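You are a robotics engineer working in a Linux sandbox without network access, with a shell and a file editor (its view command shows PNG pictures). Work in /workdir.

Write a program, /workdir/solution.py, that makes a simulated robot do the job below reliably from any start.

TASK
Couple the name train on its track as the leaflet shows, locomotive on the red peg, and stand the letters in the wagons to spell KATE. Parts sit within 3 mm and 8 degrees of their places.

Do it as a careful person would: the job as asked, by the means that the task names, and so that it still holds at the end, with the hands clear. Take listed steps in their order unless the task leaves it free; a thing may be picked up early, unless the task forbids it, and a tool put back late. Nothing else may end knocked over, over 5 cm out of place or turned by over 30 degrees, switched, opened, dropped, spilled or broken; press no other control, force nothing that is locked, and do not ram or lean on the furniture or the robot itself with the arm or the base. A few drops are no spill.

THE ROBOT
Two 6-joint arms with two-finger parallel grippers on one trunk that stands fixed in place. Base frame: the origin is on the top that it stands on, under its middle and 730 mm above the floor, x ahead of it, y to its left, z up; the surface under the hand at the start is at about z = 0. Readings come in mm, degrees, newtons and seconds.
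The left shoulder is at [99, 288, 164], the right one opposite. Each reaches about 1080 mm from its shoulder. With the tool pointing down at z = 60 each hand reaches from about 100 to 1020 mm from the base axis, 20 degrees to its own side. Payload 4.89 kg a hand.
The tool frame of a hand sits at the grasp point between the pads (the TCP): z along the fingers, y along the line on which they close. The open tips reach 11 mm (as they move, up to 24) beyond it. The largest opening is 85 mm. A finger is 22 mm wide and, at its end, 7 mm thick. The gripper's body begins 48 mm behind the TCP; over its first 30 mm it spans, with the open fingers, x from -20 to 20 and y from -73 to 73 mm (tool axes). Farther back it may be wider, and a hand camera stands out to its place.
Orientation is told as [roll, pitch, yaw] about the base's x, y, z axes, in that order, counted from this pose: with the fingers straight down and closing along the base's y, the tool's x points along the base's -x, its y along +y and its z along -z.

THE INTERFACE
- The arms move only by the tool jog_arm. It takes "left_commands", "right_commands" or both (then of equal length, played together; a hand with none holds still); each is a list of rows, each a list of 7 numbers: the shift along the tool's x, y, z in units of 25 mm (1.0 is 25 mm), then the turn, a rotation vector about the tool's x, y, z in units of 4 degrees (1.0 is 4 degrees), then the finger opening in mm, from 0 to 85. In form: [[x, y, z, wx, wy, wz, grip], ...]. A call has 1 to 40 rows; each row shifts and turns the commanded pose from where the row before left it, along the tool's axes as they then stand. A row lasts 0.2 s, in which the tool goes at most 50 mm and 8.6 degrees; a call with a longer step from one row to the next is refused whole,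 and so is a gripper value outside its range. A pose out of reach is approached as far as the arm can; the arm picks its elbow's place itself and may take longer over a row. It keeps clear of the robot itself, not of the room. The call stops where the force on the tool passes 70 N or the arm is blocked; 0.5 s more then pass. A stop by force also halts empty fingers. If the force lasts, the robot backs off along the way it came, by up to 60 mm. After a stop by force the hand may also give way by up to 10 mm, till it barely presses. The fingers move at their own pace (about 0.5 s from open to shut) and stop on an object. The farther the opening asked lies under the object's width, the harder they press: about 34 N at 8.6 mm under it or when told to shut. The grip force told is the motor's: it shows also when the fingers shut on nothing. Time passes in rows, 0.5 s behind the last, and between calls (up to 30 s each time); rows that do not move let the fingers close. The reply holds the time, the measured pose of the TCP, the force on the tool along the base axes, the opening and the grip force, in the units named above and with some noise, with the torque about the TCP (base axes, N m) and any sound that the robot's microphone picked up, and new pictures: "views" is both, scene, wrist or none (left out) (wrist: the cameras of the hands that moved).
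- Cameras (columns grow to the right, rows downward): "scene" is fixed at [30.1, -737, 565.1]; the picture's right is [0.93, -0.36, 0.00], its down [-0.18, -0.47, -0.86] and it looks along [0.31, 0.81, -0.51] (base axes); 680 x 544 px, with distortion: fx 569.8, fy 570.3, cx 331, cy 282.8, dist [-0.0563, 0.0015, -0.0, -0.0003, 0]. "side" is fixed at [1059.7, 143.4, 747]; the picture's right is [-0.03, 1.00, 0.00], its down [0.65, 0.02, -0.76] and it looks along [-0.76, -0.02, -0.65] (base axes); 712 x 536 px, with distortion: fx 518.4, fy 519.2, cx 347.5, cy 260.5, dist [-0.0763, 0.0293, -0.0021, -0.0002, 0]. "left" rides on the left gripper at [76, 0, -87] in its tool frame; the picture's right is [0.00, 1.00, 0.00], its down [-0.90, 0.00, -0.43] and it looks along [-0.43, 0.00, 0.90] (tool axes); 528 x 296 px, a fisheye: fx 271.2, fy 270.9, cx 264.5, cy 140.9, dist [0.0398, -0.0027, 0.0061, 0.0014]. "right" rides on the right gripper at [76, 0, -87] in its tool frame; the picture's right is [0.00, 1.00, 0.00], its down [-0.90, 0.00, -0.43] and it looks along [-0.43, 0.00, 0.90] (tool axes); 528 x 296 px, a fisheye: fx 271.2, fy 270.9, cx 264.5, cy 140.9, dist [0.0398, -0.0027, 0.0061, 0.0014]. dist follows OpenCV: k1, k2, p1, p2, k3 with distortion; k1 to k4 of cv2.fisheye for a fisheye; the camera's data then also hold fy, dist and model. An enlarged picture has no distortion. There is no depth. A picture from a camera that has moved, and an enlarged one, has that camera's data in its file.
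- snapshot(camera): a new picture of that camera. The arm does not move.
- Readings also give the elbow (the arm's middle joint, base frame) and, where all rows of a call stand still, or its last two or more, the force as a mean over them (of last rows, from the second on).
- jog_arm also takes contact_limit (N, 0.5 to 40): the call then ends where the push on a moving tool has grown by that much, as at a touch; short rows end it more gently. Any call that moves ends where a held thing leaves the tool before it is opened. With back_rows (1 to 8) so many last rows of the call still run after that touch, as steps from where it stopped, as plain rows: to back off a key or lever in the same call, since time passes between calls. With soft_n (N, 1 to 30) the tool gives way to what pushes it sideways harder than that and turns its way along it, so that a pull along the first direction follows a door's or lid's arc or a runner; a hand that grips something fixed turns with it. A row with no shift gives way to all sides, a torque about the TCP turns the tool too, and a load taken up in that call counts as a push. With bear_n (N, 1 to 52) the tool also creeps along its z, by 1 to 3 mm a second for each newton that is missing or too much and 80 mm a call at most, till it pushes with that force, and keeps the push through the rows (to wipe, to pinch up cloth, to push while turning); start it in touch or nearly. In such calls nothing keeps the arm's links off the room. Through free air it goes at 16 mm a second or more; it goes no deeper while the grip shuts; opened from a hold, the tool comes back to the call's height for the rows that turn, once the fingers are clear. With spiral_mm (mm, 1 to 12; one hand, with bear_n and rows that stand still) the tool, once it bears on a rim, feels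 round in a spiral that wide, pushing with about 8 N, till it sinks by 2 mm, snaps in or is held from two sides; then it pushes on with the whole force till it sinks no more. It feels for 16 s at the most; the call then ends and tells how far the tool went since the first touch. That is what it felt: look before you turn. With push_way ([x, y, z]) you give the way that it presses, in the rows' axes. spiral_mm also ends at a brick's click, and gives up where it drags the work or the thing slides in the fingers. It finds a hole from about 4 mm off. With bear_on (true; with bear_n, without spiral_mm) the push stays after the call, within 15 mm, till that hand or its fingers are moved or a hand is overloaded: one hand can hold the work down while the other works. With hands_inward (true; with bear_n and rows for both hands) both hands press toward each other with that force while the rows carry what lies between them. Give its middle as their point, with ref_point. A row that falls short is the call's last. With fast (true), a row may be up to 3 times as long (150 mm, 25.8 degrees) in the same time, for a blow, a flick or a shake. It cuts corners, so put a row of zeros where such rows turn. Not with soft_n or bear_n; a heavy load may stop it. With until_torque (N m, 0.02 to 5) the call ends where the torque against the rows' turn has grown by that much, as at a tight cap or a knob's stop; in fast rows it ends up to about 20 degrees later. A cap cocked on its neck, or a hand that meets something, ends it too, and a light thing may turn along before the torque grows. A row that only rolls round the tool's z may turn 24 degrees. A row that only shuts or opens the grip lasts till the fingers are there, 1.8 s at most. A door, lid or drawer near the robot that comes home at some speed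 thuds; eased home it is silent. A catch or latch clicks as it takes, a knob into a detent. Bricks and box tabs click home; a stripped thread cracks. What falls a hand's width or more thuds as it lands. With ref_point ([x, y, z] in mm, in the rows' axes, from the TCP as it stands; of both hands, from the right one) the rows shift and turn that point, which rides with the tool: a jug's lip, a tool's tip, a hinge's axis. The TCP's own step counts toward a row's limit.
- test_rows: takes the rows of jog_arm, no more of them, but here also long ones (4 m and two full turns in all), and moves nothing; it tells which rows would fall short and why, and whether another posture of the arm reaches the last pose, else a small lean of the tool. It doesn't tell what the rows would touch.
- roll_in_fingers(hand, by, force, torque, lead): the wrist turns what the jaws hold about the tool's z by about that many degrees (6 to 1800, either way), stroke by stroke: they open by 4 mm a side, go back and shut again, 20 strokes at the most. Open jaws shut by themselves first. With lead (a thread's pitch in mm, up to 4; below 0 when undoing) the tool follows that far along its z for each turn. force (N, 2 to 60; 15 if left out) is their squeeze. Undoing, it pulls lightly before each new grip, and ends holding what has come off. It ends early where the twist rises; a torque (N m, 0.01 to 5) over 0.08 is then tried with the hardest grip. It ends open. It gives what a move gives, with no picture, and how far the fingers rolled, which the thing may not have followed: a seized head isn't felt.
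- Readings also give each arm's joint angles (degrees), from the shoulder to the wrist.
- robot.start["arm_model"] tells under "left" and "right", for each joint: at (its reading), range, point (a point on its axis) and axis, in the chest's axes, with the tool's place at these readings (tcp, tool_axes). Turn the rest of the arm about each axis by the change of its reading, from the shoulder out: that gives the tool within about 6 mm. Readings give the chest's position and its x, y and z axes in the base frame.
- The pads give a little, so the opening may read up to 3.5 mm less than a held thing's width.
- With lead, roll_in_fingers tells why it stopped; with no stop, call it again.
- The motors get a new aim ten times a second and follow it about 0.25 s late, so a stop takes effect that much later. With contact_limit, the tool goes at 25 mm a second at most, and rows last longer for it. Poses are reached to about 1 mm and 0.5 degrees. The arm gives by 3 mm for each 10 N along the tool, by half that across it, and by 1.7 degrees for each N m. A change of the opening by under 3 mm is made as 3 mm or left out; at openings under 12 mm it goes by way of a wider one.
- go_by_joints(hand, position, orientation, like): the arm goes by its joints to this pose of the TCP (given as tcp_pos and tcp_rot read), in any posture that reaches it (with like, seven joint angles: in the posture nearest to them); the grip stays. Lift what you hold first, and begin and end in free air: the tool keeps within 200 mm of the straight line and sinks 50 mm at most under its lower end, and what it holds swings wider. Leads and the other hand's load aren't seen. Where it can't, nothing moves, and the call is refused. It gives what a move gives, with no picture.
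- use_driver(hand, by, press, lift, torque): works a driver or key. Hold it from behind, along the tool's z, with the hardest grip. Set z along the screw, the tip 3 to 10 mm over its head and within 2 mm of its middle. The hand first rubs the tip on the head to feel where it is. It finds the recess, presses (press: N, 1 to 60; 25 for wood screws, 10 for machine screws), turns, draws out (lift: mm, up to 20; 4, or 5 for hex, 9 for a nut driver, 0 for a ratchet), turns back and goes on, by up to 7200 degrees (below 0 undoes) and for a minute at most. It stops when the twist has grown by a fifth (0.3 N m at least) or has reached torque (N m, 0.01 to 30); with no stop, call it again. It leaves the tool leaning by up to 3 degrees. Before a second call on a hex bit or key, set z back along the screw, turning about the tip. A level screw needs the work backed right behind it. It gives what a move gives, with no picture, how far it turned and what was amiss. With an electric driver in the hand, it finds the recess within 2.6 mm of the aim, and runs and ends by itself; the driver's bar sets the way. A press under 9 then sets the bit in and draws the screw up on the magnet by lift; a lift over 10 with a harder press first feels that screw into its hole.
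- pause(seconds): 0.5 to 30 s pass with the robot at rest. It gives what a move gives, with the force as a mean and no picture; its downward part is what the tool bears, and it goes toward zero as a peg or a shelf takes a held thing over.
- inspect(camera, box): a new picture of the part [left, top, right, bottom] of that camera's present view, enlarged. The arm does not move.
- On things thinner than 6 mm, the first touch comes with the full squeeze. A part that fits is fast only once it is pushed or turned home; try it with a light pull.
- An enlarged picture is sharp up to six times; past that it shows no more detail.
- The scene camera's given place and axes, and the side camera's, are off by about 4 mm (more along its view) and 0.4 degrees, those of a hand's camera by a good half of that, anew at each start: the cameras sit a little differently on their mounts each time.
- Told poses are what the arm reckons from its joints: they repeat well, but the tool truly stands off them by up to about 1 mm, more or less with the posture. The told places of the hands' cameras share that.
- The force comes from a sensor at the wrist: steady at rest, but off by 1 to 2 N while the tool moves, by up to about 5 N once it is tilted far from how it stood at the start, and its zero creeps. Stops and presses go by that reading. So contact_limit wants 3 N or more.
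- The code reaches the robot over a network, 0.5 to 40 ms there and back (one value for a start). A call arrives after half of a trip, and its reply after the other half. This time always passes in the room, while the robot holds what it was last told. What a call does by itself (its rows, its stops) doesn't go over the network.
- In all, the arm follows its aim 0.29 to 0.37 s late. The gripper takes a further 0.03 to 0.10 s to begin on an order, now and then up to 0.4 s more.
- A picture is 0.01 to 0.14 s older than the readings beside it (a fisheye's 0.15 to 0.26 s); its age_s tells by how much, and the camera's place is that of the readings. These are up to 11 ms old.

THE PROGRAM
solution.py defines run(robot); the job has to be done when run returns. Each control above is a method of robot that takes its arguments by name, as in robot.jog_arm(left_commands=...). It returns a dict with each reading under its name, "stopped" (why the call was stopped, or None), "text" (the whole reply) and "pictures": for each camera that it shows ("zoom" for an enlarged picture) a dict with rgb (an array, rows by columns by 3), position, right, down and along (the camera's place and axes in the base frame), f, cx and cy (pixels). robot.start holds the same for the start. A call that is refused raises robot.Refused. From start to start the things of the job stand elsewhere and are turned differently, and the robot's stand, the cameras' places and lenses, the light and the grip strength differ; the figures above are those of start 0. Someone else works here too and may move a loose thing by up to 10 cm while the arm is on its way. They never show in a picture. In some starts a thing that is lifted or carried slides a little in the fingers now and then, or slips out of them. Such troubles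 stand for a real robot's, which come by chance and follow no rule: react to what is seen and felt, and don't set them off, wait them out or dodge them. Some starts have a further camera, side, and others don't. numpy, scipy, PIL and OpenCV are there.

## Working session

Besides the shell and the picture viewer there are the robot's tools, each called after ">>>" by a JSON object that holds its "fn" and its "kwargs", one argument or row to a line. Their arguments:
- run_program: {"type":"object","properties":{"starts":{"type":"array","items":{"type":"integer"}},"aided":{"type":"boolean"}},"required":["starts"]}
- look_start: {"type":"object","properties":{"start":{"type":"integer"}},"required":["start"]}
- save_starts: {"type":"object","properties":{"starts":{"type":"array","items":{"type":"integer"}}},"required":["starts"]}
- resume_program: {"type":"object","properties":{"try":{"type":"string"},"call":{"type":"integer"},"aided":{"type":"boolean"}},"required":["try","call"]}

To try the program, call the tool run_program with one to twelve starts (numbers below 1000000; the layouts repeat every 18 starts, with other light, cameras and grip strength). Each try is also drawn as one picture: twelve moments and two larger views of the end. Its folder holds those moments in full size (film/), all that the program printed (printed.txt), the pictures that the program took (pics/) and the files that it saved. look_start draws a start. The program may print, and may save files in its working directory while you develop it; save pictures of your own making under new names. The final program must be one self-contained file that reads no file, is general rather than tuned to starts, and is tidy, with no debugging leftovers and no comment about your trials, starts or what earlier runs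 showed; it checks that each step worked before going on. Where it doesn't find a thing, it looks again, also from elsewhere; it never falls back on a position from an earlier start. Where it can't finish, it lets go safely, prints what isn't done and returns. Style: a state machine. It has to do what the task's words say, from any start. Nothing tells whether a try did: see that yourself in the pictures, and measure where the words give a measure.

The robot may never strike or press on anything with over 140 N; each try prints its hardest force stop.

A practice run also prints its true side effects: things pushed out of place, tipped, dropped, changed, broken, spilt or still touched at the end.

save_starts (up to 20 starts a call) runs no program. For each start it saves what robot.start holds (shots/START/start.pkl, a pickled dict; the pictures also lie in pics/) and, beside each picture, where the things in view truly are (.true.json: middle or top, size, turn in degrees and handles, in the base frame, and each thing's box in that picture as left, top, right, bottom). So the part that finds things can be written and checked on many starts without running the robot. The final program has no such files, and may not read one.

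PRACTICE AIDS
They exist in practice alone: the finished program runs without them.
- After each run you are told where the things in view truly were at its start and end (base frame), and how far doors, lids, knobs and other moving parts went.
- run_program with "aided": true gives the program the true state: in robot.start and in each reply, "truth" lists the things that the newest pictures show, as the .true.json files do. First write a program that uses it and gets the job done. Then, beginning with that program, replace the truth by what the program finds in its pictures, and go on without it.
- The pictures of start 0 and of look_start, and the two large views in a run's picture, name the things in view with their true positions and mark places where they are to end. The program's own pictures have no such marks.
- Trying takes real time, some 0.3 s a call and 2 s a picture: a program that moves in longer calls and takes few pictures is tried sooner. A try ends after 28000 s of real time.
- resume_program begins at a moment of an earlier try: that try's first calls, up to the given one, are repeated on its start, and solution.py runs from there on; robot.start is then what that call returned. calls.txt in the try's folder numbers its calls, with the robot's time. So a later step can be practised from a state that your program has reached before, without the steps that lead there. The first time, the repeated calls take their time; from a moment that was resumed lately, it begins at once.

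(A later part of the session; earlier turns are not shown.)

View /workdir/runs/020_start96/seq.png

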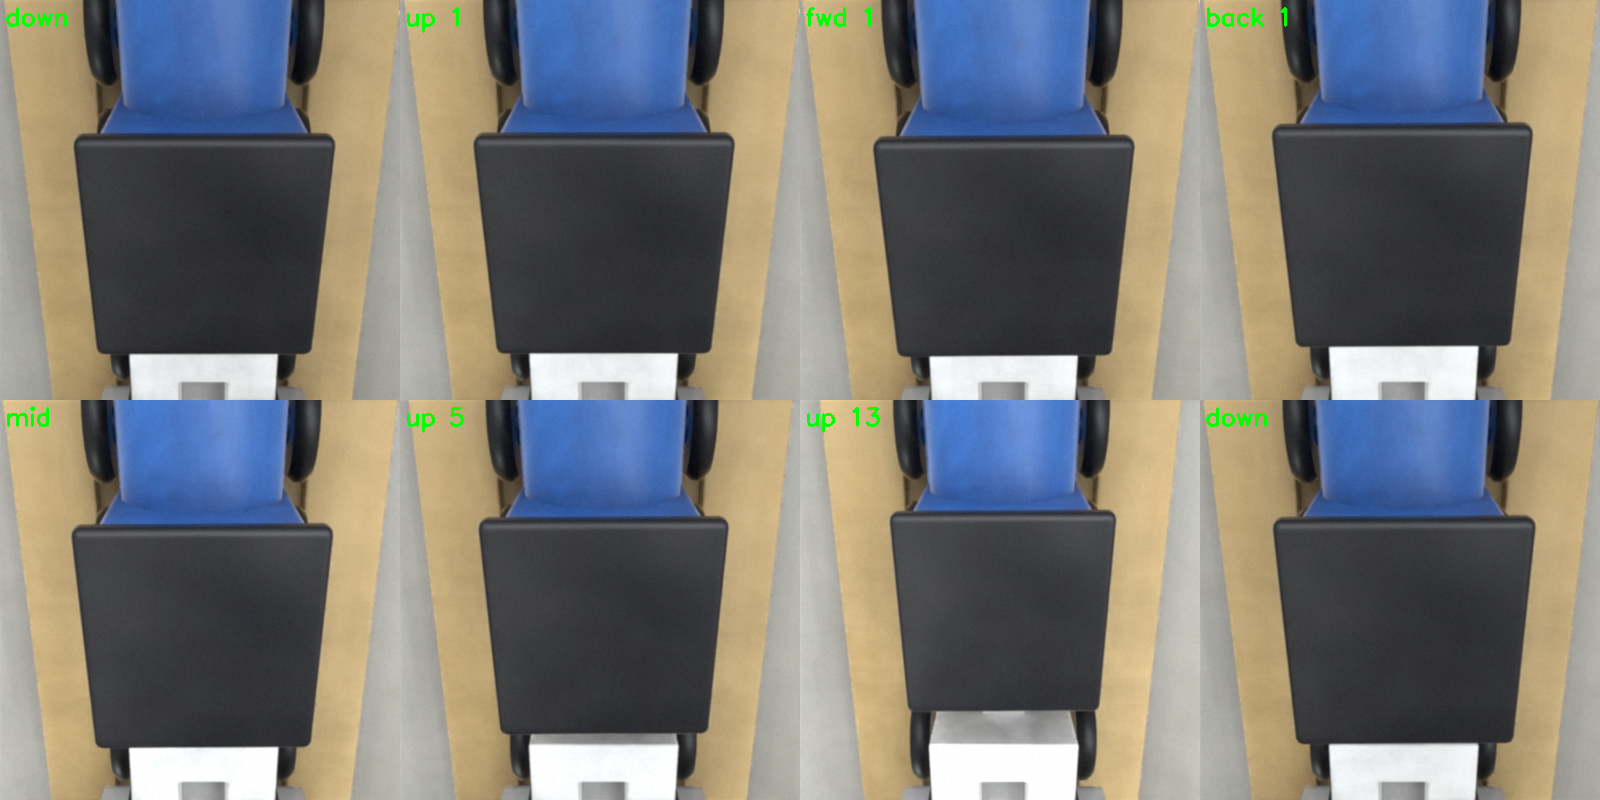

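```bash
cd /workdir && cat src/e_cell.py
```

```text
# ------------------------------------------------------------------------------------- train

STEPS = ['locomotive'] + ['wagon'] * len(WORD) + list(WORD)
TRACK_SLACK = [1.5, 1.5, 0.7, 0.15, 0.1, 0.25]
PLAY = [2.5, 0.7, 0.3, 0.4, 0.3, 1.2]
SEATED = spread_of([1.5, 1.5, 1.5, 2, 2, 2])


class Train:
    """The track and the parts that are in their places on it, by the number of their step."""

    def __init__(self, track):
        self.track, self.anchor, self.parts = track, track.pose, {}

    @staticmethod
    def step_before(step):
        """The step whose part the one of this step is joined to; below zero for the track."""
        return step - (len(WORD) if STEPS[step] in WORD else 1)

    def is_ready_for(self, step):
        return step not in self.parts and (step == 0 or self.step_before(step) in self.parts)

    def goal(self, step):
        """Where the part of a step belongs: on the track with its ring on the last peg, or in its wagon's slot."""
        support = self.parts.get(self.step_before(step))
        if STEPS[step] in WORD:
            return support.pose @ pose(SLOT_FLOOR * Z)
        ring = np.array([TRACK_PEG + 2 * sum(HITCH[kind] for kind in STEPS[:step]), 0, GROOVE_FLOOR])
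        if support:
            peg_at = apply(inverse(self.track.pose) @ support.pose, HITCH[support.kind] * X)
            ring[:2] = np.clip(ring[0], peg_at[0] - 0.3, peg_at[0] + 0.3), peg_at[1] / 2
        return self.track.pose @ pose(ring + HITCH[STEPS[step]] * X)

    def is_home(self, step, part):
        return within(self.goal(step), part.pose, 2.0 if part.kind in HITCH else 3.5, 5)

    def move_to(self, where):
        """Takes the track, with all that is on it, to be at this pose."""
        change = where @ inverse(self.track.pose)
        for thing in (self.track, *self.parts.values()):
            thing.pose = change @ thing.pose

    def measure_track(self, view):
        """The track as a picture of its peg shows it. Its long edges fit anywhere, so all places along it are tried."""
        seen = view.find(self.track, [self.track.pose], 12, spread_of([20, 20, 6, 1, 1, 3]), 1)
        return best_of(view.fit(self.track, spread_of([1] * 6), seen.pose @ pose(along * X)) for along in range(-21, 22, 3))

    def sight(self, view, step):
        """Measures the track and what the part of this step is joined to; tells whether they are as known."""
        axes, before = self.anchor[:3, :3], self.step_before(step)
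        seen = view.fit(self.track, spread_of(TRACK_SLACK, axes), self.anchor)
        found = seen.merit > GOOD_ENOUGH
        if found:
            self.move_to(seen.pose)
        if before in self.parts:
            support = self.parts[before]
            seen = view.fit(support, spread_of(PLAY, axes), self.goal(before))
            if seen.merit > GOOD_ENOUGH:
                # The track's long edges do not tell where along it the camera is, but a vehicle does.
                self.move_to(shifted(self.track.pose, axes[:, 0] * (axes[:, 0] @ (seen.middle - support.middle))))
                support.pose = seen.pose
            found = seen.merit > GOOD_ENOUGH or found and seen.shown < 0.3
        return found

    def shows_home(self, view, step, part):
        """Whether the picture shows this part in the place of this step, and the right way round."""
        view.blockers.append(part)
        self.sight(view, step)
        seen = view.fit(part, SEATED, self.goal(step))
        from_the_side = abs(unit(view.eye - seen.middle) @ seen.pose[:3, 1]) > 0.25
        if seen.merit < PLAIN or (from_the_side and part.kind not in TWO_FACED
                                  and view.fit(part, SEATED, seen.half_turned()).merit > seen.merit + 0.05):
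            return False
        part.pose = seen.pose
        return self.is_home(step, part)

    def take_out(self, step):
        """Strikes a part from the train, with all that is joined to it; returns these parts."""
        joined = [later for later in self.parts if self.step_before(later) == step]
        return [self.parts.pop(step)] + [part for later in joined for part in self.take_out(later)]


# --------------------------------------------------------------------------------- workplace

TRAVEL_HEIGHT = 92.0
MOST_WAYS = 4
ALL_ROUND = np.arange(0, 360, 30)
FIRST_VIEWS = [(445, 0), (215, 0), (215, 210), (445, 210), (445, 420), (215, 420),
               (445, -210), (215, -210), (215, -420), (445, -420)]
FURTHER_VIEWS = list(itertools.product((100, 330, 570), range(-525, 526, 210)))
BOARD_VIEWS = np.array([(330, -330, 0), (330, 330, 0)])
SPOTS = list(itertools.product(range(180, 560, 30), range(-420, 421, 30)))
MAST = beads((-35, 0, 20), (-35, 0, 800), 3, 40)


class Workplace:
    """What is known of the table, and how the hands get about on it without touching anything."""

    def __init__(self, robot):
        self.hands = [Hand(robot, side) for side in ('left', 'right')]
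        self.leaflet = self.train = None
        self.loose, self.boards = [], []
        self.clutter = {}
        self.used_eyes = []

    @property
    def fixtures(self):
        train = [self.train.track, *self.train.parts.values()] if self.train else []
        return train + ([self.leaflet] if self.leaflet else [])

    @property
    def time(self):
        return max(hand.time for hand in self.hands)

    @property
    def loads(self):
        return [hand.load for hand in self.hands if hand.load]

    @property
    def loose_parts(self):
        return [thing for thing in self.loose if thing.kind in STEPS]

    def other(self, hand):
        return self.hands[hand is self.hands[0]]

    def room(self, hand, tool, opening, load=(), absent=None, handled=None):
        """How much more room than it needs the arm has at this pose, with the other arm at rest.

        load holds the balls of what is carried, in the tool's frame. The absent thing counts as gone,
        and the fingers may touch the handled one, but not the boards beside it.
        """
        posture = hand.linkage.posture(tool)
        if posture is None:
            return -np.inf
        fingers, palm = carried(tool, np.vstack([finger_balls(round(opening)), *load])), carried(tool, PALM_BALLS)
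        gripper, arm = np.vstack([fingers, palm]), np.vstack([palm, posture.wrist, posture.forearm])
        rooms = [room_between(gripper, posture.root) - 22, room_between(posture.wrist, posture.root) - 30,
                 room_between(np.vstack([fingers, arm]), self.other(hand).balls_at_rest) - 25, room_between(arm, MAST),
                 room_between(gripper, posture.forearm), (arm[:, 2] - arm[:, 3]).min() - BOARD_HEIGHT - 4]
        for thing in self.fixtures + self.loose + (self.boards if handled else []):
            if thing is not absent:
                rooms.append(thing.room_to(arm) - (9 if thing is self.leaflet else 6))
                if thing is not handled:
                    rooms.append(thing.room_to(fingers) - (5 if thing is self.leaflet else 1))
        return min(rooms)

    def ways(self, hand, start, goal, opening, load=(), absent=None):
        """Clear paths that rise from start, cross above the parts and come down on the goal, the lowest first."""
        def raised(tool, height):
            balls = carried(tool, np.vstack([finger_balls(round(opening)), PALM_BALLS, *load]))
            return shifted(tool, max(0.0, height - (balls[:, 2] - balls[:, 3]).min()) * Z)

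        def is_clear(path, least, load):
            return all(self.room(hand, tool, opening, load, absent) >= least for tool in path)

        if hand.linkage.posture(goal) is None:
            return
        leaving, arriving = (min(0.0, self.room(hand, tool, opening, (), absent) - 1) for tool in (start, goal))
        for extra, detour in ((8, False), (50, False), (130, False), (8, True), (220, False), (50, True), (320, False)):
            up, over = raised(start, TRAVEL_HEIGHT + extra), raised(goal, TRAVEL_HEIGHT + extra)
            stations = [up, hand.halfway, over] if detour else [up, over]
            cross = [tool for a, b in zip(stations, stations[1:]) for tool in hand.linkage.route(a, b)]
            rise, sink = line(start, up), line(over, goal)
            if (all(raised(tool, TRAVEL_HEIGHT)[2, 3] == tool[2, 3] for tool in cross)
                    and is_clear(cross, min(leaving, arriving), load) and is_clear(rise, leaving, ()) and is_clear(sink, arriving, ())):
                yield rise + [up] + cross + [over] + sink

    def travel(self, hand, goal):
        """Takes the hand to the goal; tells whether there was a way."""
        other = self.other(hand)
        if goal is not hand.rest:
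            self.park(other)
        load = [carried(inverse(hand.tool), hand.load.balls)] if hand.load else []
        for path in itertools.islice(self.ways(hand, hand.aim, goal, max(hand.width, hand.opening), load), MOST_WAYS):
            apart = min(room_between(hand.balls(tool), other.balls(other.tool)) for tool in path[::-2])
            if apart > 10 and hand.reaches(path):
                if not hand.follow(path):
                    raise Mishap('the arm was stopped on its way')
                return True
        return False

    def park(self, hand):
        if not within(hand.tool, hand.rest, 10, 10) and not self.travel(hand, hand.rest):
            raise Mishap(f'the {hand.side} arm finds no way to its rest')

    def view(self, hand, target, radius):
        postures = filter(None, (each.linkage.posture(each.tool) for each in self.hands))
        return hand.view(target, radius, [Screen(posture.root) for posture in postures] + self.fixtures + self.loads)

    def look(self, target, radius, distance, slant, bearings=ALL_ROUND, hands=None):
        """Goes to see the target from one of these bearings, by choice from a new place; returns a View or None."""
        def hand_effort(hand):
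            at_rest = within(hand.tool, hand.rest, 10, 10)
            return np.linalg.norm(target - hand.linkage.foot) + 250 * at_rest + 1000 * bool(hand.load)

        def tool_effort(tool):
            used = sum(np.linalg.norm(eye - (tool @ hand.mount)[:3, 3]) < 50 for eye in self.used_eyes)
            return hand.linkage.effort(hand.aim, tool) + angle_between(tool[:3, 2], -Z) / 4 + 50 * used

        for hand in hands or sorted(self.hands, key=hand_effort):
            directions = [turn(Z, bearing) @ turn(Y, slant) @ -Z for bearing in bearings]
            tools = [hand.aiming_at(target, direction, distance, over) for direction in directions for over in (False, True)]
            tools = (tool for tool in sorted(tools, key=tool_effort) if self.sees(hand, tool, target))
            for tool in itertools.islice(tools, 5):
                if self.travel(hand, tool):
                    if not hand.load and hand.opening < WIDE_OPEN:
                        hand.grip(WIDE_OPEN)
                    self.used_eyes.append((hand.tool @ hand.mount)[:3, 3])
                    return self.view(hand, target, radius)
        return None

    def sees(self, hand, tool, target):
        """Whether the hand has room at this pose, and a free sight of the target from there."""
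        if self.room(hand, tool, WIDE_OPEN) < 12:
            return False
        sight = beads((tool @ hand.mount)[:3, 3], target, 10, 20)
        arms = np.vstack([hand.linkage.posture(tool).root, self.other(hand).balls_at_rest])
        return room_between(sight, arms) > 0 and not (self.leaflet and self.leaflet.room_to(sight) < 0)

    def overlook(self, place, slant):
        """Takes note of all that lies round this place on the table; returns the View or None."""
        view = self.look(np.r_[place, 20.0], 175, 450, slant)
        if view:
            self.take_note(view)
            self.clutter.update(view.clutter(SPOTS, 48))
        return view

    def take_note(self, view, sought=None):
        """Brings the list of loose things up to date with a picture, in which the sought one ought to show."""
        shown = [thing for thing in self.loose if thing is sought or view.shows(thing.corners).mean() > 0.9]
        self.loose = [thing for thing in self.loose if thing not in shown]
        again = [view.find(thing, [thing.pose], 8, LOOSE / 4, 1) for thing in shown]
        found = [thing for kind in (*HITCH, *LETTER_PAINTS) for thing in view.discover(kind)]
        for thing in sorted(found + again, key=lambda thing: -thing.merit):
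            rivals = [old for old in self.loose if coincide(old, thing) or old.kind == thing.kind != 'wagon']
            if thing.merit > 0.7 * GOOD_ENOUGH and self.is_loose(thing) and all(old.merit < thing.merit for old in rivals):
                self.loose = [old for old in self.loose if old not in rivals] + [thing]

    def is_loose(self, thing):
        parts = self.train.parts.values() if self.train else []
        return not any(coincide(thing, part) for part in (*parts, *self.loads))

    def topmost(self, part):
        """The loose part that has to be lifted off this one first, else this one itself."""
        for _ in STEPS:
            above = np.insert(apply(part.pose, part.shape.edges) + 6 * Z, 3, 0.0, axis=1)
            part = next((thing for thing in self.loose_parts if thing is not part and thing.room_to(above) < -1.2), part)
        return part

    def avoid(self, place):
        self.clutter = {spot: clutter for spot, clutter in self.clutter.items() if np.linalg.norm(spot - place[:2]) > 70}

    def free_spots(self, near):
        """Places on the table that looked bare and have room round them, the best first."""
        spots = [spot for spot, clutter in self.clutter.items() if clutter < 0.03
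                 and all(thing.room_to(np.array([[*spot, 25, 35]])) > 30 for thing in self.fixtures + self.loose)]
        return sorted(spots, key=lambda spot: np.linalg.norm(spot - near[:2]) + 1e4 * self.clutter[spot])


def coincide(a, b):
    """Whether two sightings are so near that they cannot be two things."""
    return np.linalg.norm(a.middle - b.middle) < (23 if (a.kind in HITCH) == (b.kind in HITCH) else 12)


# ---------------------------------------------------------------------------------- planning

HOVER = 55.0
DRAG = 40.0
MOST_LEAN = 64.0
MOST_DEAD_ENDS = 3


@dataclass
class Plan:
    """How a part is moved: to its place in the train, or first to the pose called stop; a grasp of no width drags it."""
    hand: Hand
    grasp: Grasp
    stop: np.ndarray = None


class Planner:
    """Chooses the hand and the grasp for a part; tried lists (where the part lay, grasp) of earlier plans."""

    def __init__(self, place, part, tried):
        self.place, self.part, self.dead_ends = place, part, Counter()
        self.tried = [grasp for middle, grasp in tried if grasp and np.linalg.norm(middle - part.middle) < 15]

    def plan(self, goal):
        """A way to the goal, else to a stop from which it can be reached; with no goal, to any free spot."""
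        return next((plan for plan in self.plans(goal) if self.can_do(plan, goal if plan.stop is None else plan.stop)), None)

    def plans(self, goal):
        """All plans, the plainest first; where several tries have come to nothing, the others move up."""
        part = self.part
        picks = self.picks(grasps_of(part.kind), part.pose, part)
        if len(self.tried) % 5 == 4:
            yield from self.drags()
        if goal is not None:
            yield from self.direct(picks, goal)
        if len(self.tried) < 2:
            yield from self.indirect(picks, goal)
        picks = sorted(picks + self.picks(pinches_of(part.kind), part.pose, part), key=lambda pick: pick[0])
        yield from self.indirect(picks, goal)
        yield from self.drags()

    def picks(self, grasps, where, handled=None):
        """The hands and grasps that have room at the part in this pose, with what speaks against each."""
        picks = []
        for hand, grasp in itertools.product(self.place.hands, grasps):
            room = self.room_at(hand, grasp, where, grasp.opening, handled)
            if room >= 0:
                cost = grasp.cost + 1.4 * sum(map(grasp.likeness, self.tried)) + 2 * max(0, 1 - room / 8)
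                picks.append((cost + self.strain(hand, where @ grasp.tool), hand, grasp))
        return sorted(picks, key=lambda pick: pick[0])

    def room_at(self, hand, grasp, where, opening, handled=None):
        """The least room that the hand has in coming to the part in this pose and closing on it."""
        tool = where @ grasp.tool
        tips, bottom = carried(tool, finger_balls(grasp.width)), apply(where, self.part.shape.corners)[:, 2].min()
        if angle_between(tool[:3, 2], -Z) > MOST_LEAN or (tips[:, 2] - tips[:, 3]).min() < bottom + 0.5:
            return -np.inf
        room = np.inf
        for back, width in ((0, grasp.width), (0, opening), (HOVER / 2, opening), (HOVER, opening)):
            if room >= 0:
                room = min(room, self.place.room(hand, backed(tool, back), width, (), None if handled else self.part, handled))
        return room

    @staticmethod
    def strain(hand, tool):
        return 6 * max(0, hand.linkage.posture(tool).stretch - 0.6) + max(0, angle_between(tool[:3, 2], -Z) - 25) / 20

    def fits(self, hand, grasp, where):
        """Whether the hand has room to put the part down at this pose and to let go."""
        return self.room_at(hand, grasp, where, grasp.width + 10) >= 0

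    def direct(self, picks, goal):
        picks = [(cost + self.strain(hand, goal @ grasp.tool), hand, grasp) for cost, hand, grasp in picks if self.fits(hand, grasp, goal)]
        return [Plan(hand, grasp) for _, hand, grasp in sorted(picks, key=lambda pick: pick[0])[:12]]

    def lie(self, up):
        """How far the part is from standing when this direction of it points up; a flat letter counts as farther."""
        return angle_between(up, Z) + 60 * abs(up[1]) * (self.part.kind not in HITCH)

    def stops(self, where, picks, spots, worst):
        """For the part in this pose: plans that put it on one of the spots, and the pose in which it then rests.

        The most upright come first. It may be let go a little tipped, the way in which its base is wide, since it rocks back.
        """
        shape, axes = self.part.shape, where[:3, :3]
        for rest in (rest for rest in shape.rests if self.lie(rest) < worst):
            for tip in (0, -19, 19) if abs(rest[1]) < 0.5 and rest[2] > -0.5 else (0,):
                up = turn(X if self.part.kind in HITCH else Y, tip) @ rest
                suited = [(hand, grasp) for _, hand, grasp in picks if angle_between(grasp.tool[:3, 2], -up) < MOST_LEAN]
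                for spot, yaw in itertools.product(spots, (0, 45, -45, 90, -90, 135, -135, 180)):
                    stop = shape.lying(spot, turn(Z, yaw) @ swing(axes @ up, Z) @ axes)
                    promising = [pick for pick in suited if self.dead_ends[pick] < MOST_DEAD_ENDS][:10]
                    plans = (Plan(hand, grasp, stop) for hand, grasp in promising if self.fits(hand, grasp, stop))
                    if plans := list(itertools.islice(plans, 2)):
                        yield plans, shape.lying(spot, swing(stop[:3, :3] @ rest, Z) @ stop[:3, :3])

    def indirect(self, picks, goal=None):
        """Plans that put the part on a free spot: upright if it can be, else nearer to that, else as it lies."""
        part = self.part
        spots = self.place.free_spots(part.middle if goal is None else (part.middle + goal[:3, 3]) / 2)[:12]
        for plans, settled in self.stops(part.pose, picks, spots, self.lie(part.pose[2, :3]) + 25):
            if goal is None or self.leads_on(settled, goal):
                yield from plans

    def leads_on(self, where, goal):
        """Whether the part can be taken from this pose to its goal, or at least be turned toward upright."""
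        picks, spot = self.picks(grasps_of(self.part.kind), where), apply(where, self.part.shape.middle)[:2]
        return (any(self.fits(hand, grasp, goal) for _, hand, grasp in picks)
                or any(self.stops(where, picks, [spot], self.lie(where[2, :3]) - 30)))

    def drags(self):
        """Plans that set the shut fingers on the part and draw it along, to where it has the most room first."""
        def room(shift):
            return min(thing.room_to(part.balls + np.r_[shift, 0]) for thing in others if thing is not part)

        part, place = self.part, self.place
        others = place.fixtures + place.loose + (place.boards if part.corners[:, 2].min() < BOARD_HEIGHT / 2 else [])
        shifts = [DRAG * turn(Z, bearing) @ X for bearing in range(0, 360, 15)]
        shifts = [shift for shift in shifts if min(room(share * shift) for share in (0.2, 0.5, 1)) > min(room(0 * X), 0) - 0.5]
        tops = apply(part.pose, part.shape.skin[part.shape.normals @ part.pose[2, :3] > 0.5])
        for shift in sorted(shifts, key=room, reverse=True)[sum(not grasp.width for grasp in self.tried)::2]:
            grasps = []
            for top, lean, spin in itertools.product(tops[::len(tops) // 12 + 1], (0, 20, 40), range(0, 360, 45)):
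                tool = backed(pose(top, turn(np.cross(Z, shift), lean) @ turn(Z, spin) @ DOWN), finger_reach(0))
                tool = shifted(tool, -part.room_to(carried(tool, finger_balls(0))) * Z)
                grasps.append(Grasp(inverse(part.pose) @ tool, 0, 0.0, np.linalg.norm(top - part.middle - shift / 4) / 6 + lean / 20))
            plans = (Plan(hand, grasp, shifted(part.pose, shift)) for _, hand, grasp in self.picks(grasps, part.pose, part))
            yield from itertools.islice((plan for plan in plans if self.fits(plan.hand, plan.grasp, plan.stop)), 3)

    def can_do(self, plan, where):
        """Whether there are ways to the part and on from there, and the arm reaches all along them."""
        def first_in_reach(paths):
            for path in itertools.islice(paths, MOST_WAYS):
                self.place.park(self.place.other(hand))
                if hand.reaches(path):
                    return path
            return None

        hand, grasp, part = plan.hand, plan.grasp, self.part
        at_part, at_end = part.pose @ grasp.tool, where @ grasp.tool
        above, load = backed(at_part, HOVER), [carried(inverse(at_part), part.balls)]
        there = first_in_reach(way + line(above, at_part) for way in self.place.ways(hand, hand.aim, above, grasp.opening))
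        self.dead_ends[hand, grasp] += 1 if there else MOST_DEAD_ENDS
        return there and first_in_reach(there + way for way in self.place.ways(hand, at_part, at_end, grasp.width, load, part))
```

```bash
cd /workdir && cat src/a_geometry.py src/b_parts.py
```

```text
"""Builds the name train: the locomotive on the red peg, four wagons behind it, then K, A, T and E.

Every part is found by fitting a model of its edges and colours to pictures of the hand cameras.
A state machine takes one part after the other from where it lies to its place, and looks at the
result of each step before it goes on. Lengths are in mm; a pose is a 4 x 4 matrix.
"""
import contextlib
import functools
import itertools
from collections import Counter
from dataclasses import dataclass

import cv2
import numpy as np
from numpy.lib.stride_tricks import sliding_window_view
from numpy.linalg import inv as inverse
from scipy.linalg import block_diag
from scipy.optimize import least_squares
from scipy.spatial import ConvexHull
from scipy.spatial.distance import cdist
from scipy.spatial.transform import Rotation

X, Y, Z = np.eye(3)

# The shades of each colour: the hue, how far it may be off, and the least saturation. Strong light pales them.
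COLOURS = {'red': [(2, 14, 0.55), (3, 7, 0.42)], 'wood': [(37, 12, 0.3)], 'yellow': [(50, 14, 0.52), (58, 8, 0.33)],
           'green': [(124, 26, 0.26)], 'teal': [(182, 18, 0.4)], 'blue': [(219, 16, 0.45)],
           'purple': [(270, 22, 0.28), (274, 14, 0.22)], 'pink': [(348, 7, 0.22), (326, 16, 0.17)]}
PAINTS = ['white', 'black', 'grey', *COLOURS]


# ---------------------------------------------------------------------------------- geometry

def unit(v):
    v = np.asarray(v, float)
    return v / np.maximum(np.linalg.norm(v, axis=-1, keepdims=True), 1e-9)


def turn(axis, degrees):
    return cv2.Rodrigues(unit(axis) * np.radians(degrees))[0]


def swing(a, b):
    """The least rotation that takes direction a to direction b."""
    axis = np.cross(a, b)
    return turn(axis if np.linalg.norm(axis) > 1e-6 else X, angle_between(a, b))


def angle_between(a, b):
    return np.degrees(np.arccos(np.clip(unit(a) @ unit(b), -1, 1)))


def pose(position=(0, 0, 0), rotation=np.eye(3)):
    result = np.eye(4)
    result[:3, :3], result[:3, 3] = rotation, position
    return result


def apply(p, points):
    return np.asarray(points, float) @ p[:3, :3].T + p[:3, 3]


def shifted(p, shift):
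    return pose(p[:3, 3] + shift, p[:3, :3])


def from_twist(twist):
    """The pose given by a shift in mm and a rotation vector in degrees."""
    return pose(twist[:3], cv2.Rodrigues(np.radians(twist[3:]))[0])


def to_twist(p):
    return np.concatenate([p[:3, 3], Rotation.from_matrix(p[:3, :3]).as_rotvec(degrees=True)])


def gap(a, b):
    """How far two poses are apart, in mm and in degrees."""
    cosine = ((a[:3, :3] * b[:3, :3]).sum() - 1) / 2
    return np.linalg.norm(a[:3, 3] - b[:3, 3]), np.degrees(np.arccos(min(max(cosine, -1), 1)))


def within(a, b, distance, angle):
    return np.all(np.less_equal(gap(a, b), (distance, angle)))


def nudged(p, twist, pivot):
    """The pose shifted along the base axes and turned about the pivot."""
    return pose(pivot) @ from_twist(twist) @ pose(-pivot) @ p


def offset_of(p, origin, pivot):
    """The twist by which nudged takes origin to p."""
    return to_twist(pose(-pivot) @ p @ inverse(origin) @ pose(pivot))


def box(xs, ys, zs):
    return np.array(list(itertools.product(xs, ys, zs)), float)


def lathe(axis, centre, profile, sides=20):
    """Corners of a round body about axis 0, 1 or 2; the profile lists (height, radius)."""
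    angles = np.arange(sides) * 2 * np.pi / sides
    points = [(r * np.cos(a), r * np.sin(a), h) for h, r in profile for a in angles]
    return np.roll(points, axis - 2, axis=1) + centre


def beads(a, b, radius, count):
    """A row of balls (x, y, z, radius) from a to b."""
    balls = np.full((count, 4), float(radius))
    balls[:, :3] = a + np.outer(np.arange(count) / (count - 1), np.subtract(b, a))
    return balls


class Solid:
    """A convex body of one paint, less any convex hollows."""

    def __init__(self, paint, corners, *hollows):
        self.paint = paint
        self.hulls = [ConvexHull(points) for points in (corners, *hollows)]
        self.planes = [np.unique(hull.equations.round(6), axis=0) for hull in self.hulls]
        self.middle = (corners.min(0) + corners.max(0)) / 2
        self.radius = np.linalg.norm(corners - self.middle, axis=1).max()

    def distance(self, points):
        """About how far points are outside the body, rather too little; below zero inside."""
        body, *hollows = [points @ p[:, :3].T + p[:, 3] for p in self.planes]
        most, slant = body.max(1, keepdims=True), (self.planes[0][body.argmax(1), :3] @ self.planes[0][:, :3].T)
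        beyond = ((body - slant * most) / np.sqrt(np.maximum(1 - slant ** 2, 1e-3))).max(1)
        outside = np.where(most[:, 0] > 0, np.hypot(most[:, 0], beyond.clip(0)), most[:, 0])
        return np.max([outside] + [-hollow.max(1) for hollow in hollows], axis=0)

    def blocks(self, points, eye):
        """Whether the lines from these points to the eye pass through the body."""
        def span(planes, grown):
            slope = (eye - points) @ planes[:, :3].T
            slope[np.abs(slope) < 1e-9] = 1e-9
            reach = (grown - points @ planes[:, :3].T - planes[:, 3]) / slope
            return np.where(slope < 0, reach, 0).max(1).clip(0), np.where(slope > 0, reach, 1).min(1).clip(max=1)

        enter, leave = span(self.planes[0], -0.08)
        blocked = leave > enter
        for planes in self.planes[1:]:
            hollow_enter, hollow_leave = span(planes, 0.08)
            blocked &= (hollow_enter > enter) | (hollow_leave < leave)
        return blocked


class Body:
    """Several solids that stand in the way of hands and of sight."""

    def __init__(self, solids):
        self.solids = solids
        self.corners = np.vstack([s.hulls[0].points for s in solids])
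        self.middle = (self.corners.min(0) + self.corners.max(0)) / 2
        self.radius = np.linalg.norm(self.corners - self.middle, axis=1).max()

    def distance(self, points):
        return np.min([s.distance(points) for s in self.solids], axis=0)

    def hides(self, points, eye):
        def passing(part):
            offsets = part.middle - points
            return (offsets ** 2).sum(1) - (offsets * rays).sum(1) ** 2 < part.radius ** 2

        rays = unit(eye - points)
        hidden = np.zeros(len(points), bool)
        for solid in self.solids if passing(self).any() else ():
            near = passing(solid) & ~hidden
            if near.any():
                hidden[near] = solid.blocks(points[near], eye)
        return hidden


class Shape(Body):
    """A body with points along its edges and on its skin, by which it is known in a picture.

    It is searched for by what lies within extent of its landmark; rests lists the directions that
    can point up when it lies at rest.
    """

    def __init__(self, solids, spacing, rests, landmark=None, extent=None):
        super().__init__(solids)
        self.rests = unit(rests)
        self.landmark = self.middle if landmark is None else np.array(landmark, float)
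        self.extent = extent or self.radius
        self.sample_edges(spacing)
        self.sample_skin(2 * spacing)
        self.sketches = {}

    def lying(self, spot, rotation):
        """The pose in which it touches the table when turned so, with its middle over the spot."""
        return pose(np.r_[spot - rotation[:2] @ self.middle, -(self.corners @ rotation[2]).min()], rotation)

    def sample_edges(self, spacing):
        rows = []
        for hull in (hull for solid in self.solids for hull in solid.hulls):
            normals = hull.equations[:, :3]
            for face, neighbours in enumerate(hull.neighbors):
                for corner, other in enumerate(neighbours):
                    if other > face and normals[face] @ normals[other] < 0.9999:
                        a, b = hull.points[np.delete(hull.simplices[face], corner)]
                        count = max(1, round(np.linalg.norm(b - a) / spacing))
                        weight = np.linalg.norm(b - a) / count / spacing
                        rows += [np.r_[a + (b - a) * (i + 0.5) / count, unit(b - a), normals[face], normals[other], weight]
                                 for i in range(count)]
        rows = np.array(rows)
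        points, tangents, first, second = np.split(rows[:, :12], 4, axis=1)
        sharp = (first * second).sum(1) < 0.7
        across = np.cross(tangents, first)
        filled = np.mean([self.distance(points + 0.2 * (np.cos(a) * first + np.sin(a) * across)) < 0
                          for a in (np.arange(24) + 0.5) * np.pi / 12], axis=0)
        real = (filled > 0.05) & (filled < 0.95) & np.where(sharp, np.abs(filled - 0.5) > 0.07, filled < 0.6)
        self.edges, self.tangents, self.weights = points[real], tangents[real], rows[real, 12]
        self.faces, self.sharp = (first[real], second[real]), sharp[real]

    def sample_skin(self, spacing):
        random = np.random.default_rng(0)
        rows, paints = [], []
        for solid in self.solids:
            hull = solid.hulls[0]
            triangles = hull.points[hull.simplices]
            areas = np.linalg.norm(np.cross(*(triangles[:, 1:] - triangles[:, :1]).swapaxes(0, 1)), axis=1)
            faces = random.choice(len(areas), int(hull.area / spacing ** 2) + 1, p=areas / areas.sum())
            shares = random.dirichlet(np.ones(3), len(faces))
            rows.append(np.c_[np.einsum('ij,ijk->ik', shares, triangles[faces]), hull.equations[faces, :3]])
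            paints += [PAINTS.index(solid.paint)] * len(faces)
        rows = np.vstack(rows)
        outside = np.abs(self.distance(rows[:, :3])) < 0.01
        self.skin, self.normals, self.paints = rows[outside, :3], rows[outside, 3:], np.array(paints)[outside]

    def edges_from(self, eye):
        """Indices of the edge points that show from this place."""
        facing = [((eye - self.edges) * normals).sum(1) > 0 for normals in self.faces]
        edges = np.flatnonzero(self.sharp | (facing[0] != facing[1]))
        return edges[~self.hides(self.edges[edges], eye)]

    def sketch_from(self, direction):
        """Indices of a few evenly spread edge and skin points that show from this direction, a tuple."""
        def pick(indices, points, weights, count):
            total = np.cumsum(weights * (np.linalg.norm(points - self.landmark, axis=1) <= self.extent))
            return indices[np.searchsorted(total, np.linspace(0.005, 0.995, count) * total[-1])]

        if direction not in self.sketches:
            ray = unit(np.add(direction, 0.02))
            eye = self.landmark + 8 * self.extent * ray
            edges, skin = self.edges_from(eye), np.flatnonzero(self.normals @ ray > 0)
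            skin = skin[~self.hides(self.skin[skin], eye)]
            breadths = self.weights[edges] * np.linalg.norm(np.cross(self.tangents[edges], ray), axis=1)
            self.sketches[direction] = (pick(edges, self.edges[edges], breadths, 110),
                                        pick(skin, self.skin[skin], self.normals[skin] @ ray, 50))
        return self.sketches[direction]


# ------------------------------------------------------------------------------------- parts
# A part's x runs toward the tail of the train, as the name reads; z is up from its underside.

WORD = 'KATE'
TWO_FACED = 'AT'
TRACK_PEG = -165.0
GROOVE_FLOOR = 10.6
SLOT_FLOOR = 21.0
HITCH = {'locomotive': 41.0, 'wagon': 31.0}
BOARD_HEIGHT = 12.0
TRAIN_HEIGHT = 36.0
LETTER_PAINTS = {'K': 'red', 'A': 'yellow', 'T': 'green', 'E': 'purple', 'L': 'teal', 'N': 'pink'}


def peg(paint, x, base):
    return Solid(paint, lathe(2, (x, 0, base), [(0, 3), (8.9, 3), (10.4, 1.5)]))


def running_gear(paint, hitch, axles):
    """The ring in front, the tongue with its peg behind, and the wheels."""
    solids = [Solid(paint, lathe(2, (-hitch, 0, 0), [(12.6, 6.9), (16.6, 6.9)]),
                    lathe(2, (-hitch, 0, 0), [(12.59, 3.55), (16.61, 3.55)])),
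              Solid(paint, box((5.8 - hitch, 9 - hitch), (-4, 4), (12.6, 16.6))),
              Solid(paint, box((hitch - 9, hitch + 5), (-5, 5), (8.4, 11.9))), peg(paint, hitch, 11.9)]
    for x, side in itertools.product(axles, (-1, 1)):
        centre = (x, 16.5 * side, 9)
        solids += [Solid('black', lathe(1, centre, [(-2.3, 7), (-1.1, 8.95), (1.1, 8.95), (2.3, 7)], 16)),
                   Solid(paint, lathe(1, centre, [(0, 3.15), (2.55 * side, 3.15)], 12))]
    return solids


def wagon_shape():
    body = Solid('white', box((-23, 23), (-13, 13), (8.4, 30)), box((-15.43, 15.43), (-4.35, 4.35), (SLOT_FLOOR, 30.01)))
    return Shape([body] + running_gear('white', HITCH['wagon'], (-14, 14)), 1.2, [Z, Y - 0.42 * Z, -Y - 0.42 * Z, -Z])


def locomotive_shape():
    return Shape([Solid('blue', box((-33, 33), (-13, 13), (8.4, 19.2))),
                  Solid('blue', box((7.3, 31.9), (-12.8, 12.8), (18, 55))),
                  Solid('blue', lathe(0, (0, 0, 30), [(-32.3, 9), (-29.3, 11.6), (8, 11.6)], 24)),
                  Solid('black', box((5.1, 32.9), (-13.9, 13.9), (54.7, 57))),
                  Solid('black', lathe(2, (-21.2, 0, 0), [(38, 3.95), (56.1, 6.1)])),
                  Solid('white', box((12.9, 26.3), (-13.1, 13.1), (38, 49.4)))]
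                 + running_gear('blue', HITCH['locomotive'], (-22, 0, 22)), 1.5, [Z, Y - 0.1 * Z, -Y - 0.1 * Z, -Z])


def letter_shape(letter):
    """A foot that fits a slot, and strokes given by their left and right ends below and above."""
    strokes = {'K': [(9, -17, -9, 51, -17, -9), (9, 7, 17, 32, -8.5, 1.5), (26, -16.3, -6.3, 51, 7, 17)],
               'A': [(9, -17, -8.5, 51, -4, 4), (9, 8.5, 17, 51, -4, 4), (17.3, -8, 8, 24.4, -8, 8)],
               'T': [(8, -4.5, 4.5, 50, -4.5, 4.5), (43, -17, 17, 51, -17, 17)],
               'E': [(9, -15, -7, 51, -15, -7), (9, -15, 15, 17, -15, 15), (26, -15, 10, 34, -15, 10),
                     (43, -15, 15, 51, -15, 15)],
               'L': [(9, -15, -7, 51, -15, -7), (9, -15, 15, 17, -15, 15)],
               'N': [(9, -17, -9, 51, -17, -9), (9, 9, 17, 51, 9, 17), (9, 8, 17, 51, -17, -8)]}[letter]
    pieces = [np.vstack([box((-15, 15), (-4, 4), (1, 9)), box((-14, 14), (-3, 3), (0,))])]
    pieces += [np.vstack([box(s[1:3], (-4, 4), s[:1]), box(s[4:], (-4, 4), s[3:4])]) for s in strokes]
    taper = 0.31 * Z * (letter == 'A')
    return Shape([Solid(LETTER_PAINTS[letter], piece) for piece in pieces], 0.9, [Z, X - taper, -X - taper, Y, -Y, -Z])


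def track_shape():
    grooves = [box((-158, 174), (13.4 * side, 19.7 * side), (GROOVE_FLOOR, 13.61)) for side in (-1, 1)]
    return Shape([Solid('wood', box((-180, 180), (-35, 35), (1.5, 13.6)), *grooves),
                  Solid('red', box((-175.9, -160.1), (-7.9, 7.9), (12, 22.6))), peg('red', TRACK_PEG, 22.6)],
                 1.8, [Z], landmark=(TRACK_PEG, 0, 22.6), extent=110)


def leaflet_shape():
    """The sheet with the stand behind it, as one wedge on its front edge."""
    return Shape([Solid('white', np.vstack([box((-210, 210), (0, 193), (0,)), box((-210, 210), (153,), (264,))]))], 10, [Z])


SHAPES = {'wagon': wagon_shape(), 'locomotive': locomotive_shape(), 'track': track_shape(), 'leaflet': leaflet_shape(),
          'board': Shape([Solid('grey', box((-120, 120), (-140, 140), (0, BOARD_HEIGHT)))], 8, [Z]),
          **{letter: letter_shape(letter) for letter in LETTER_PAINTS}}


class Thing:
    """Something on the table as last seen: how well it matched, what share of it showed, its pose's spread."""

    def __init__(self, kind, where, shape=None):
        self.kind, self.pose, self.shape = kind, where, shape or SHAPES[kind]
        self.merit, self.shown, self.spread = 0.0, 0.0, None

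    @property
    def middle(self):
        return apply(self.pose, self.shape.middle)

    @property
    def landmark(self):
        return apply(self.pose, self.shape.landmark)

    @property
    def corners(self):
        return apply(self.pose, self.shape.corners)

    @property
    def tilt(self):
        return angle_between(self.pose[:3, 2], Z)

    @property
    def sides(self):
        """The bearings from which one of its long sides shows well."""
        return np.degrees(np.arctan2(self.pose[1, 1], self.pose[0, 1])) + np.array([-40, -20, 20, 40, 140, 160, 200, 220])

    @property
    def balls(self):
        """Small balls along its edges."""
        return np.insert(apply(self.pose, self.shape.edges[::25]), 3, 2.0, axis=1)

    def half_turned(self, axis=Z):
        """Its pose after half a turn about this axis of its own."""
        return self.pose @ nudged(pose(), np.r_[0, 0, 0, 180 * axis], self.shape.middle * Z)

    def hides(self, points, eye):
        back = inverse(self.pose)
        return self.shape.hides(apply(back, points), apply(back, eye))

    def room_to(self, balls):
        """The least distance from these balls, up to 40 mm."""
        near = balls[np.linalg.norm(balls[:, :3] - self.middle, axis=1) < self.shape.radius + balls[:, 3] + 40]
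        if not len(near):
            return 40.0
        return min(40.0, (self.shape.distance(apply(inverse(self.pose), near[:, :3])) - near[:, 3]).min())


def best_of(things):
    return max(things, key=lambda thing: thing.merit, default=None)
```

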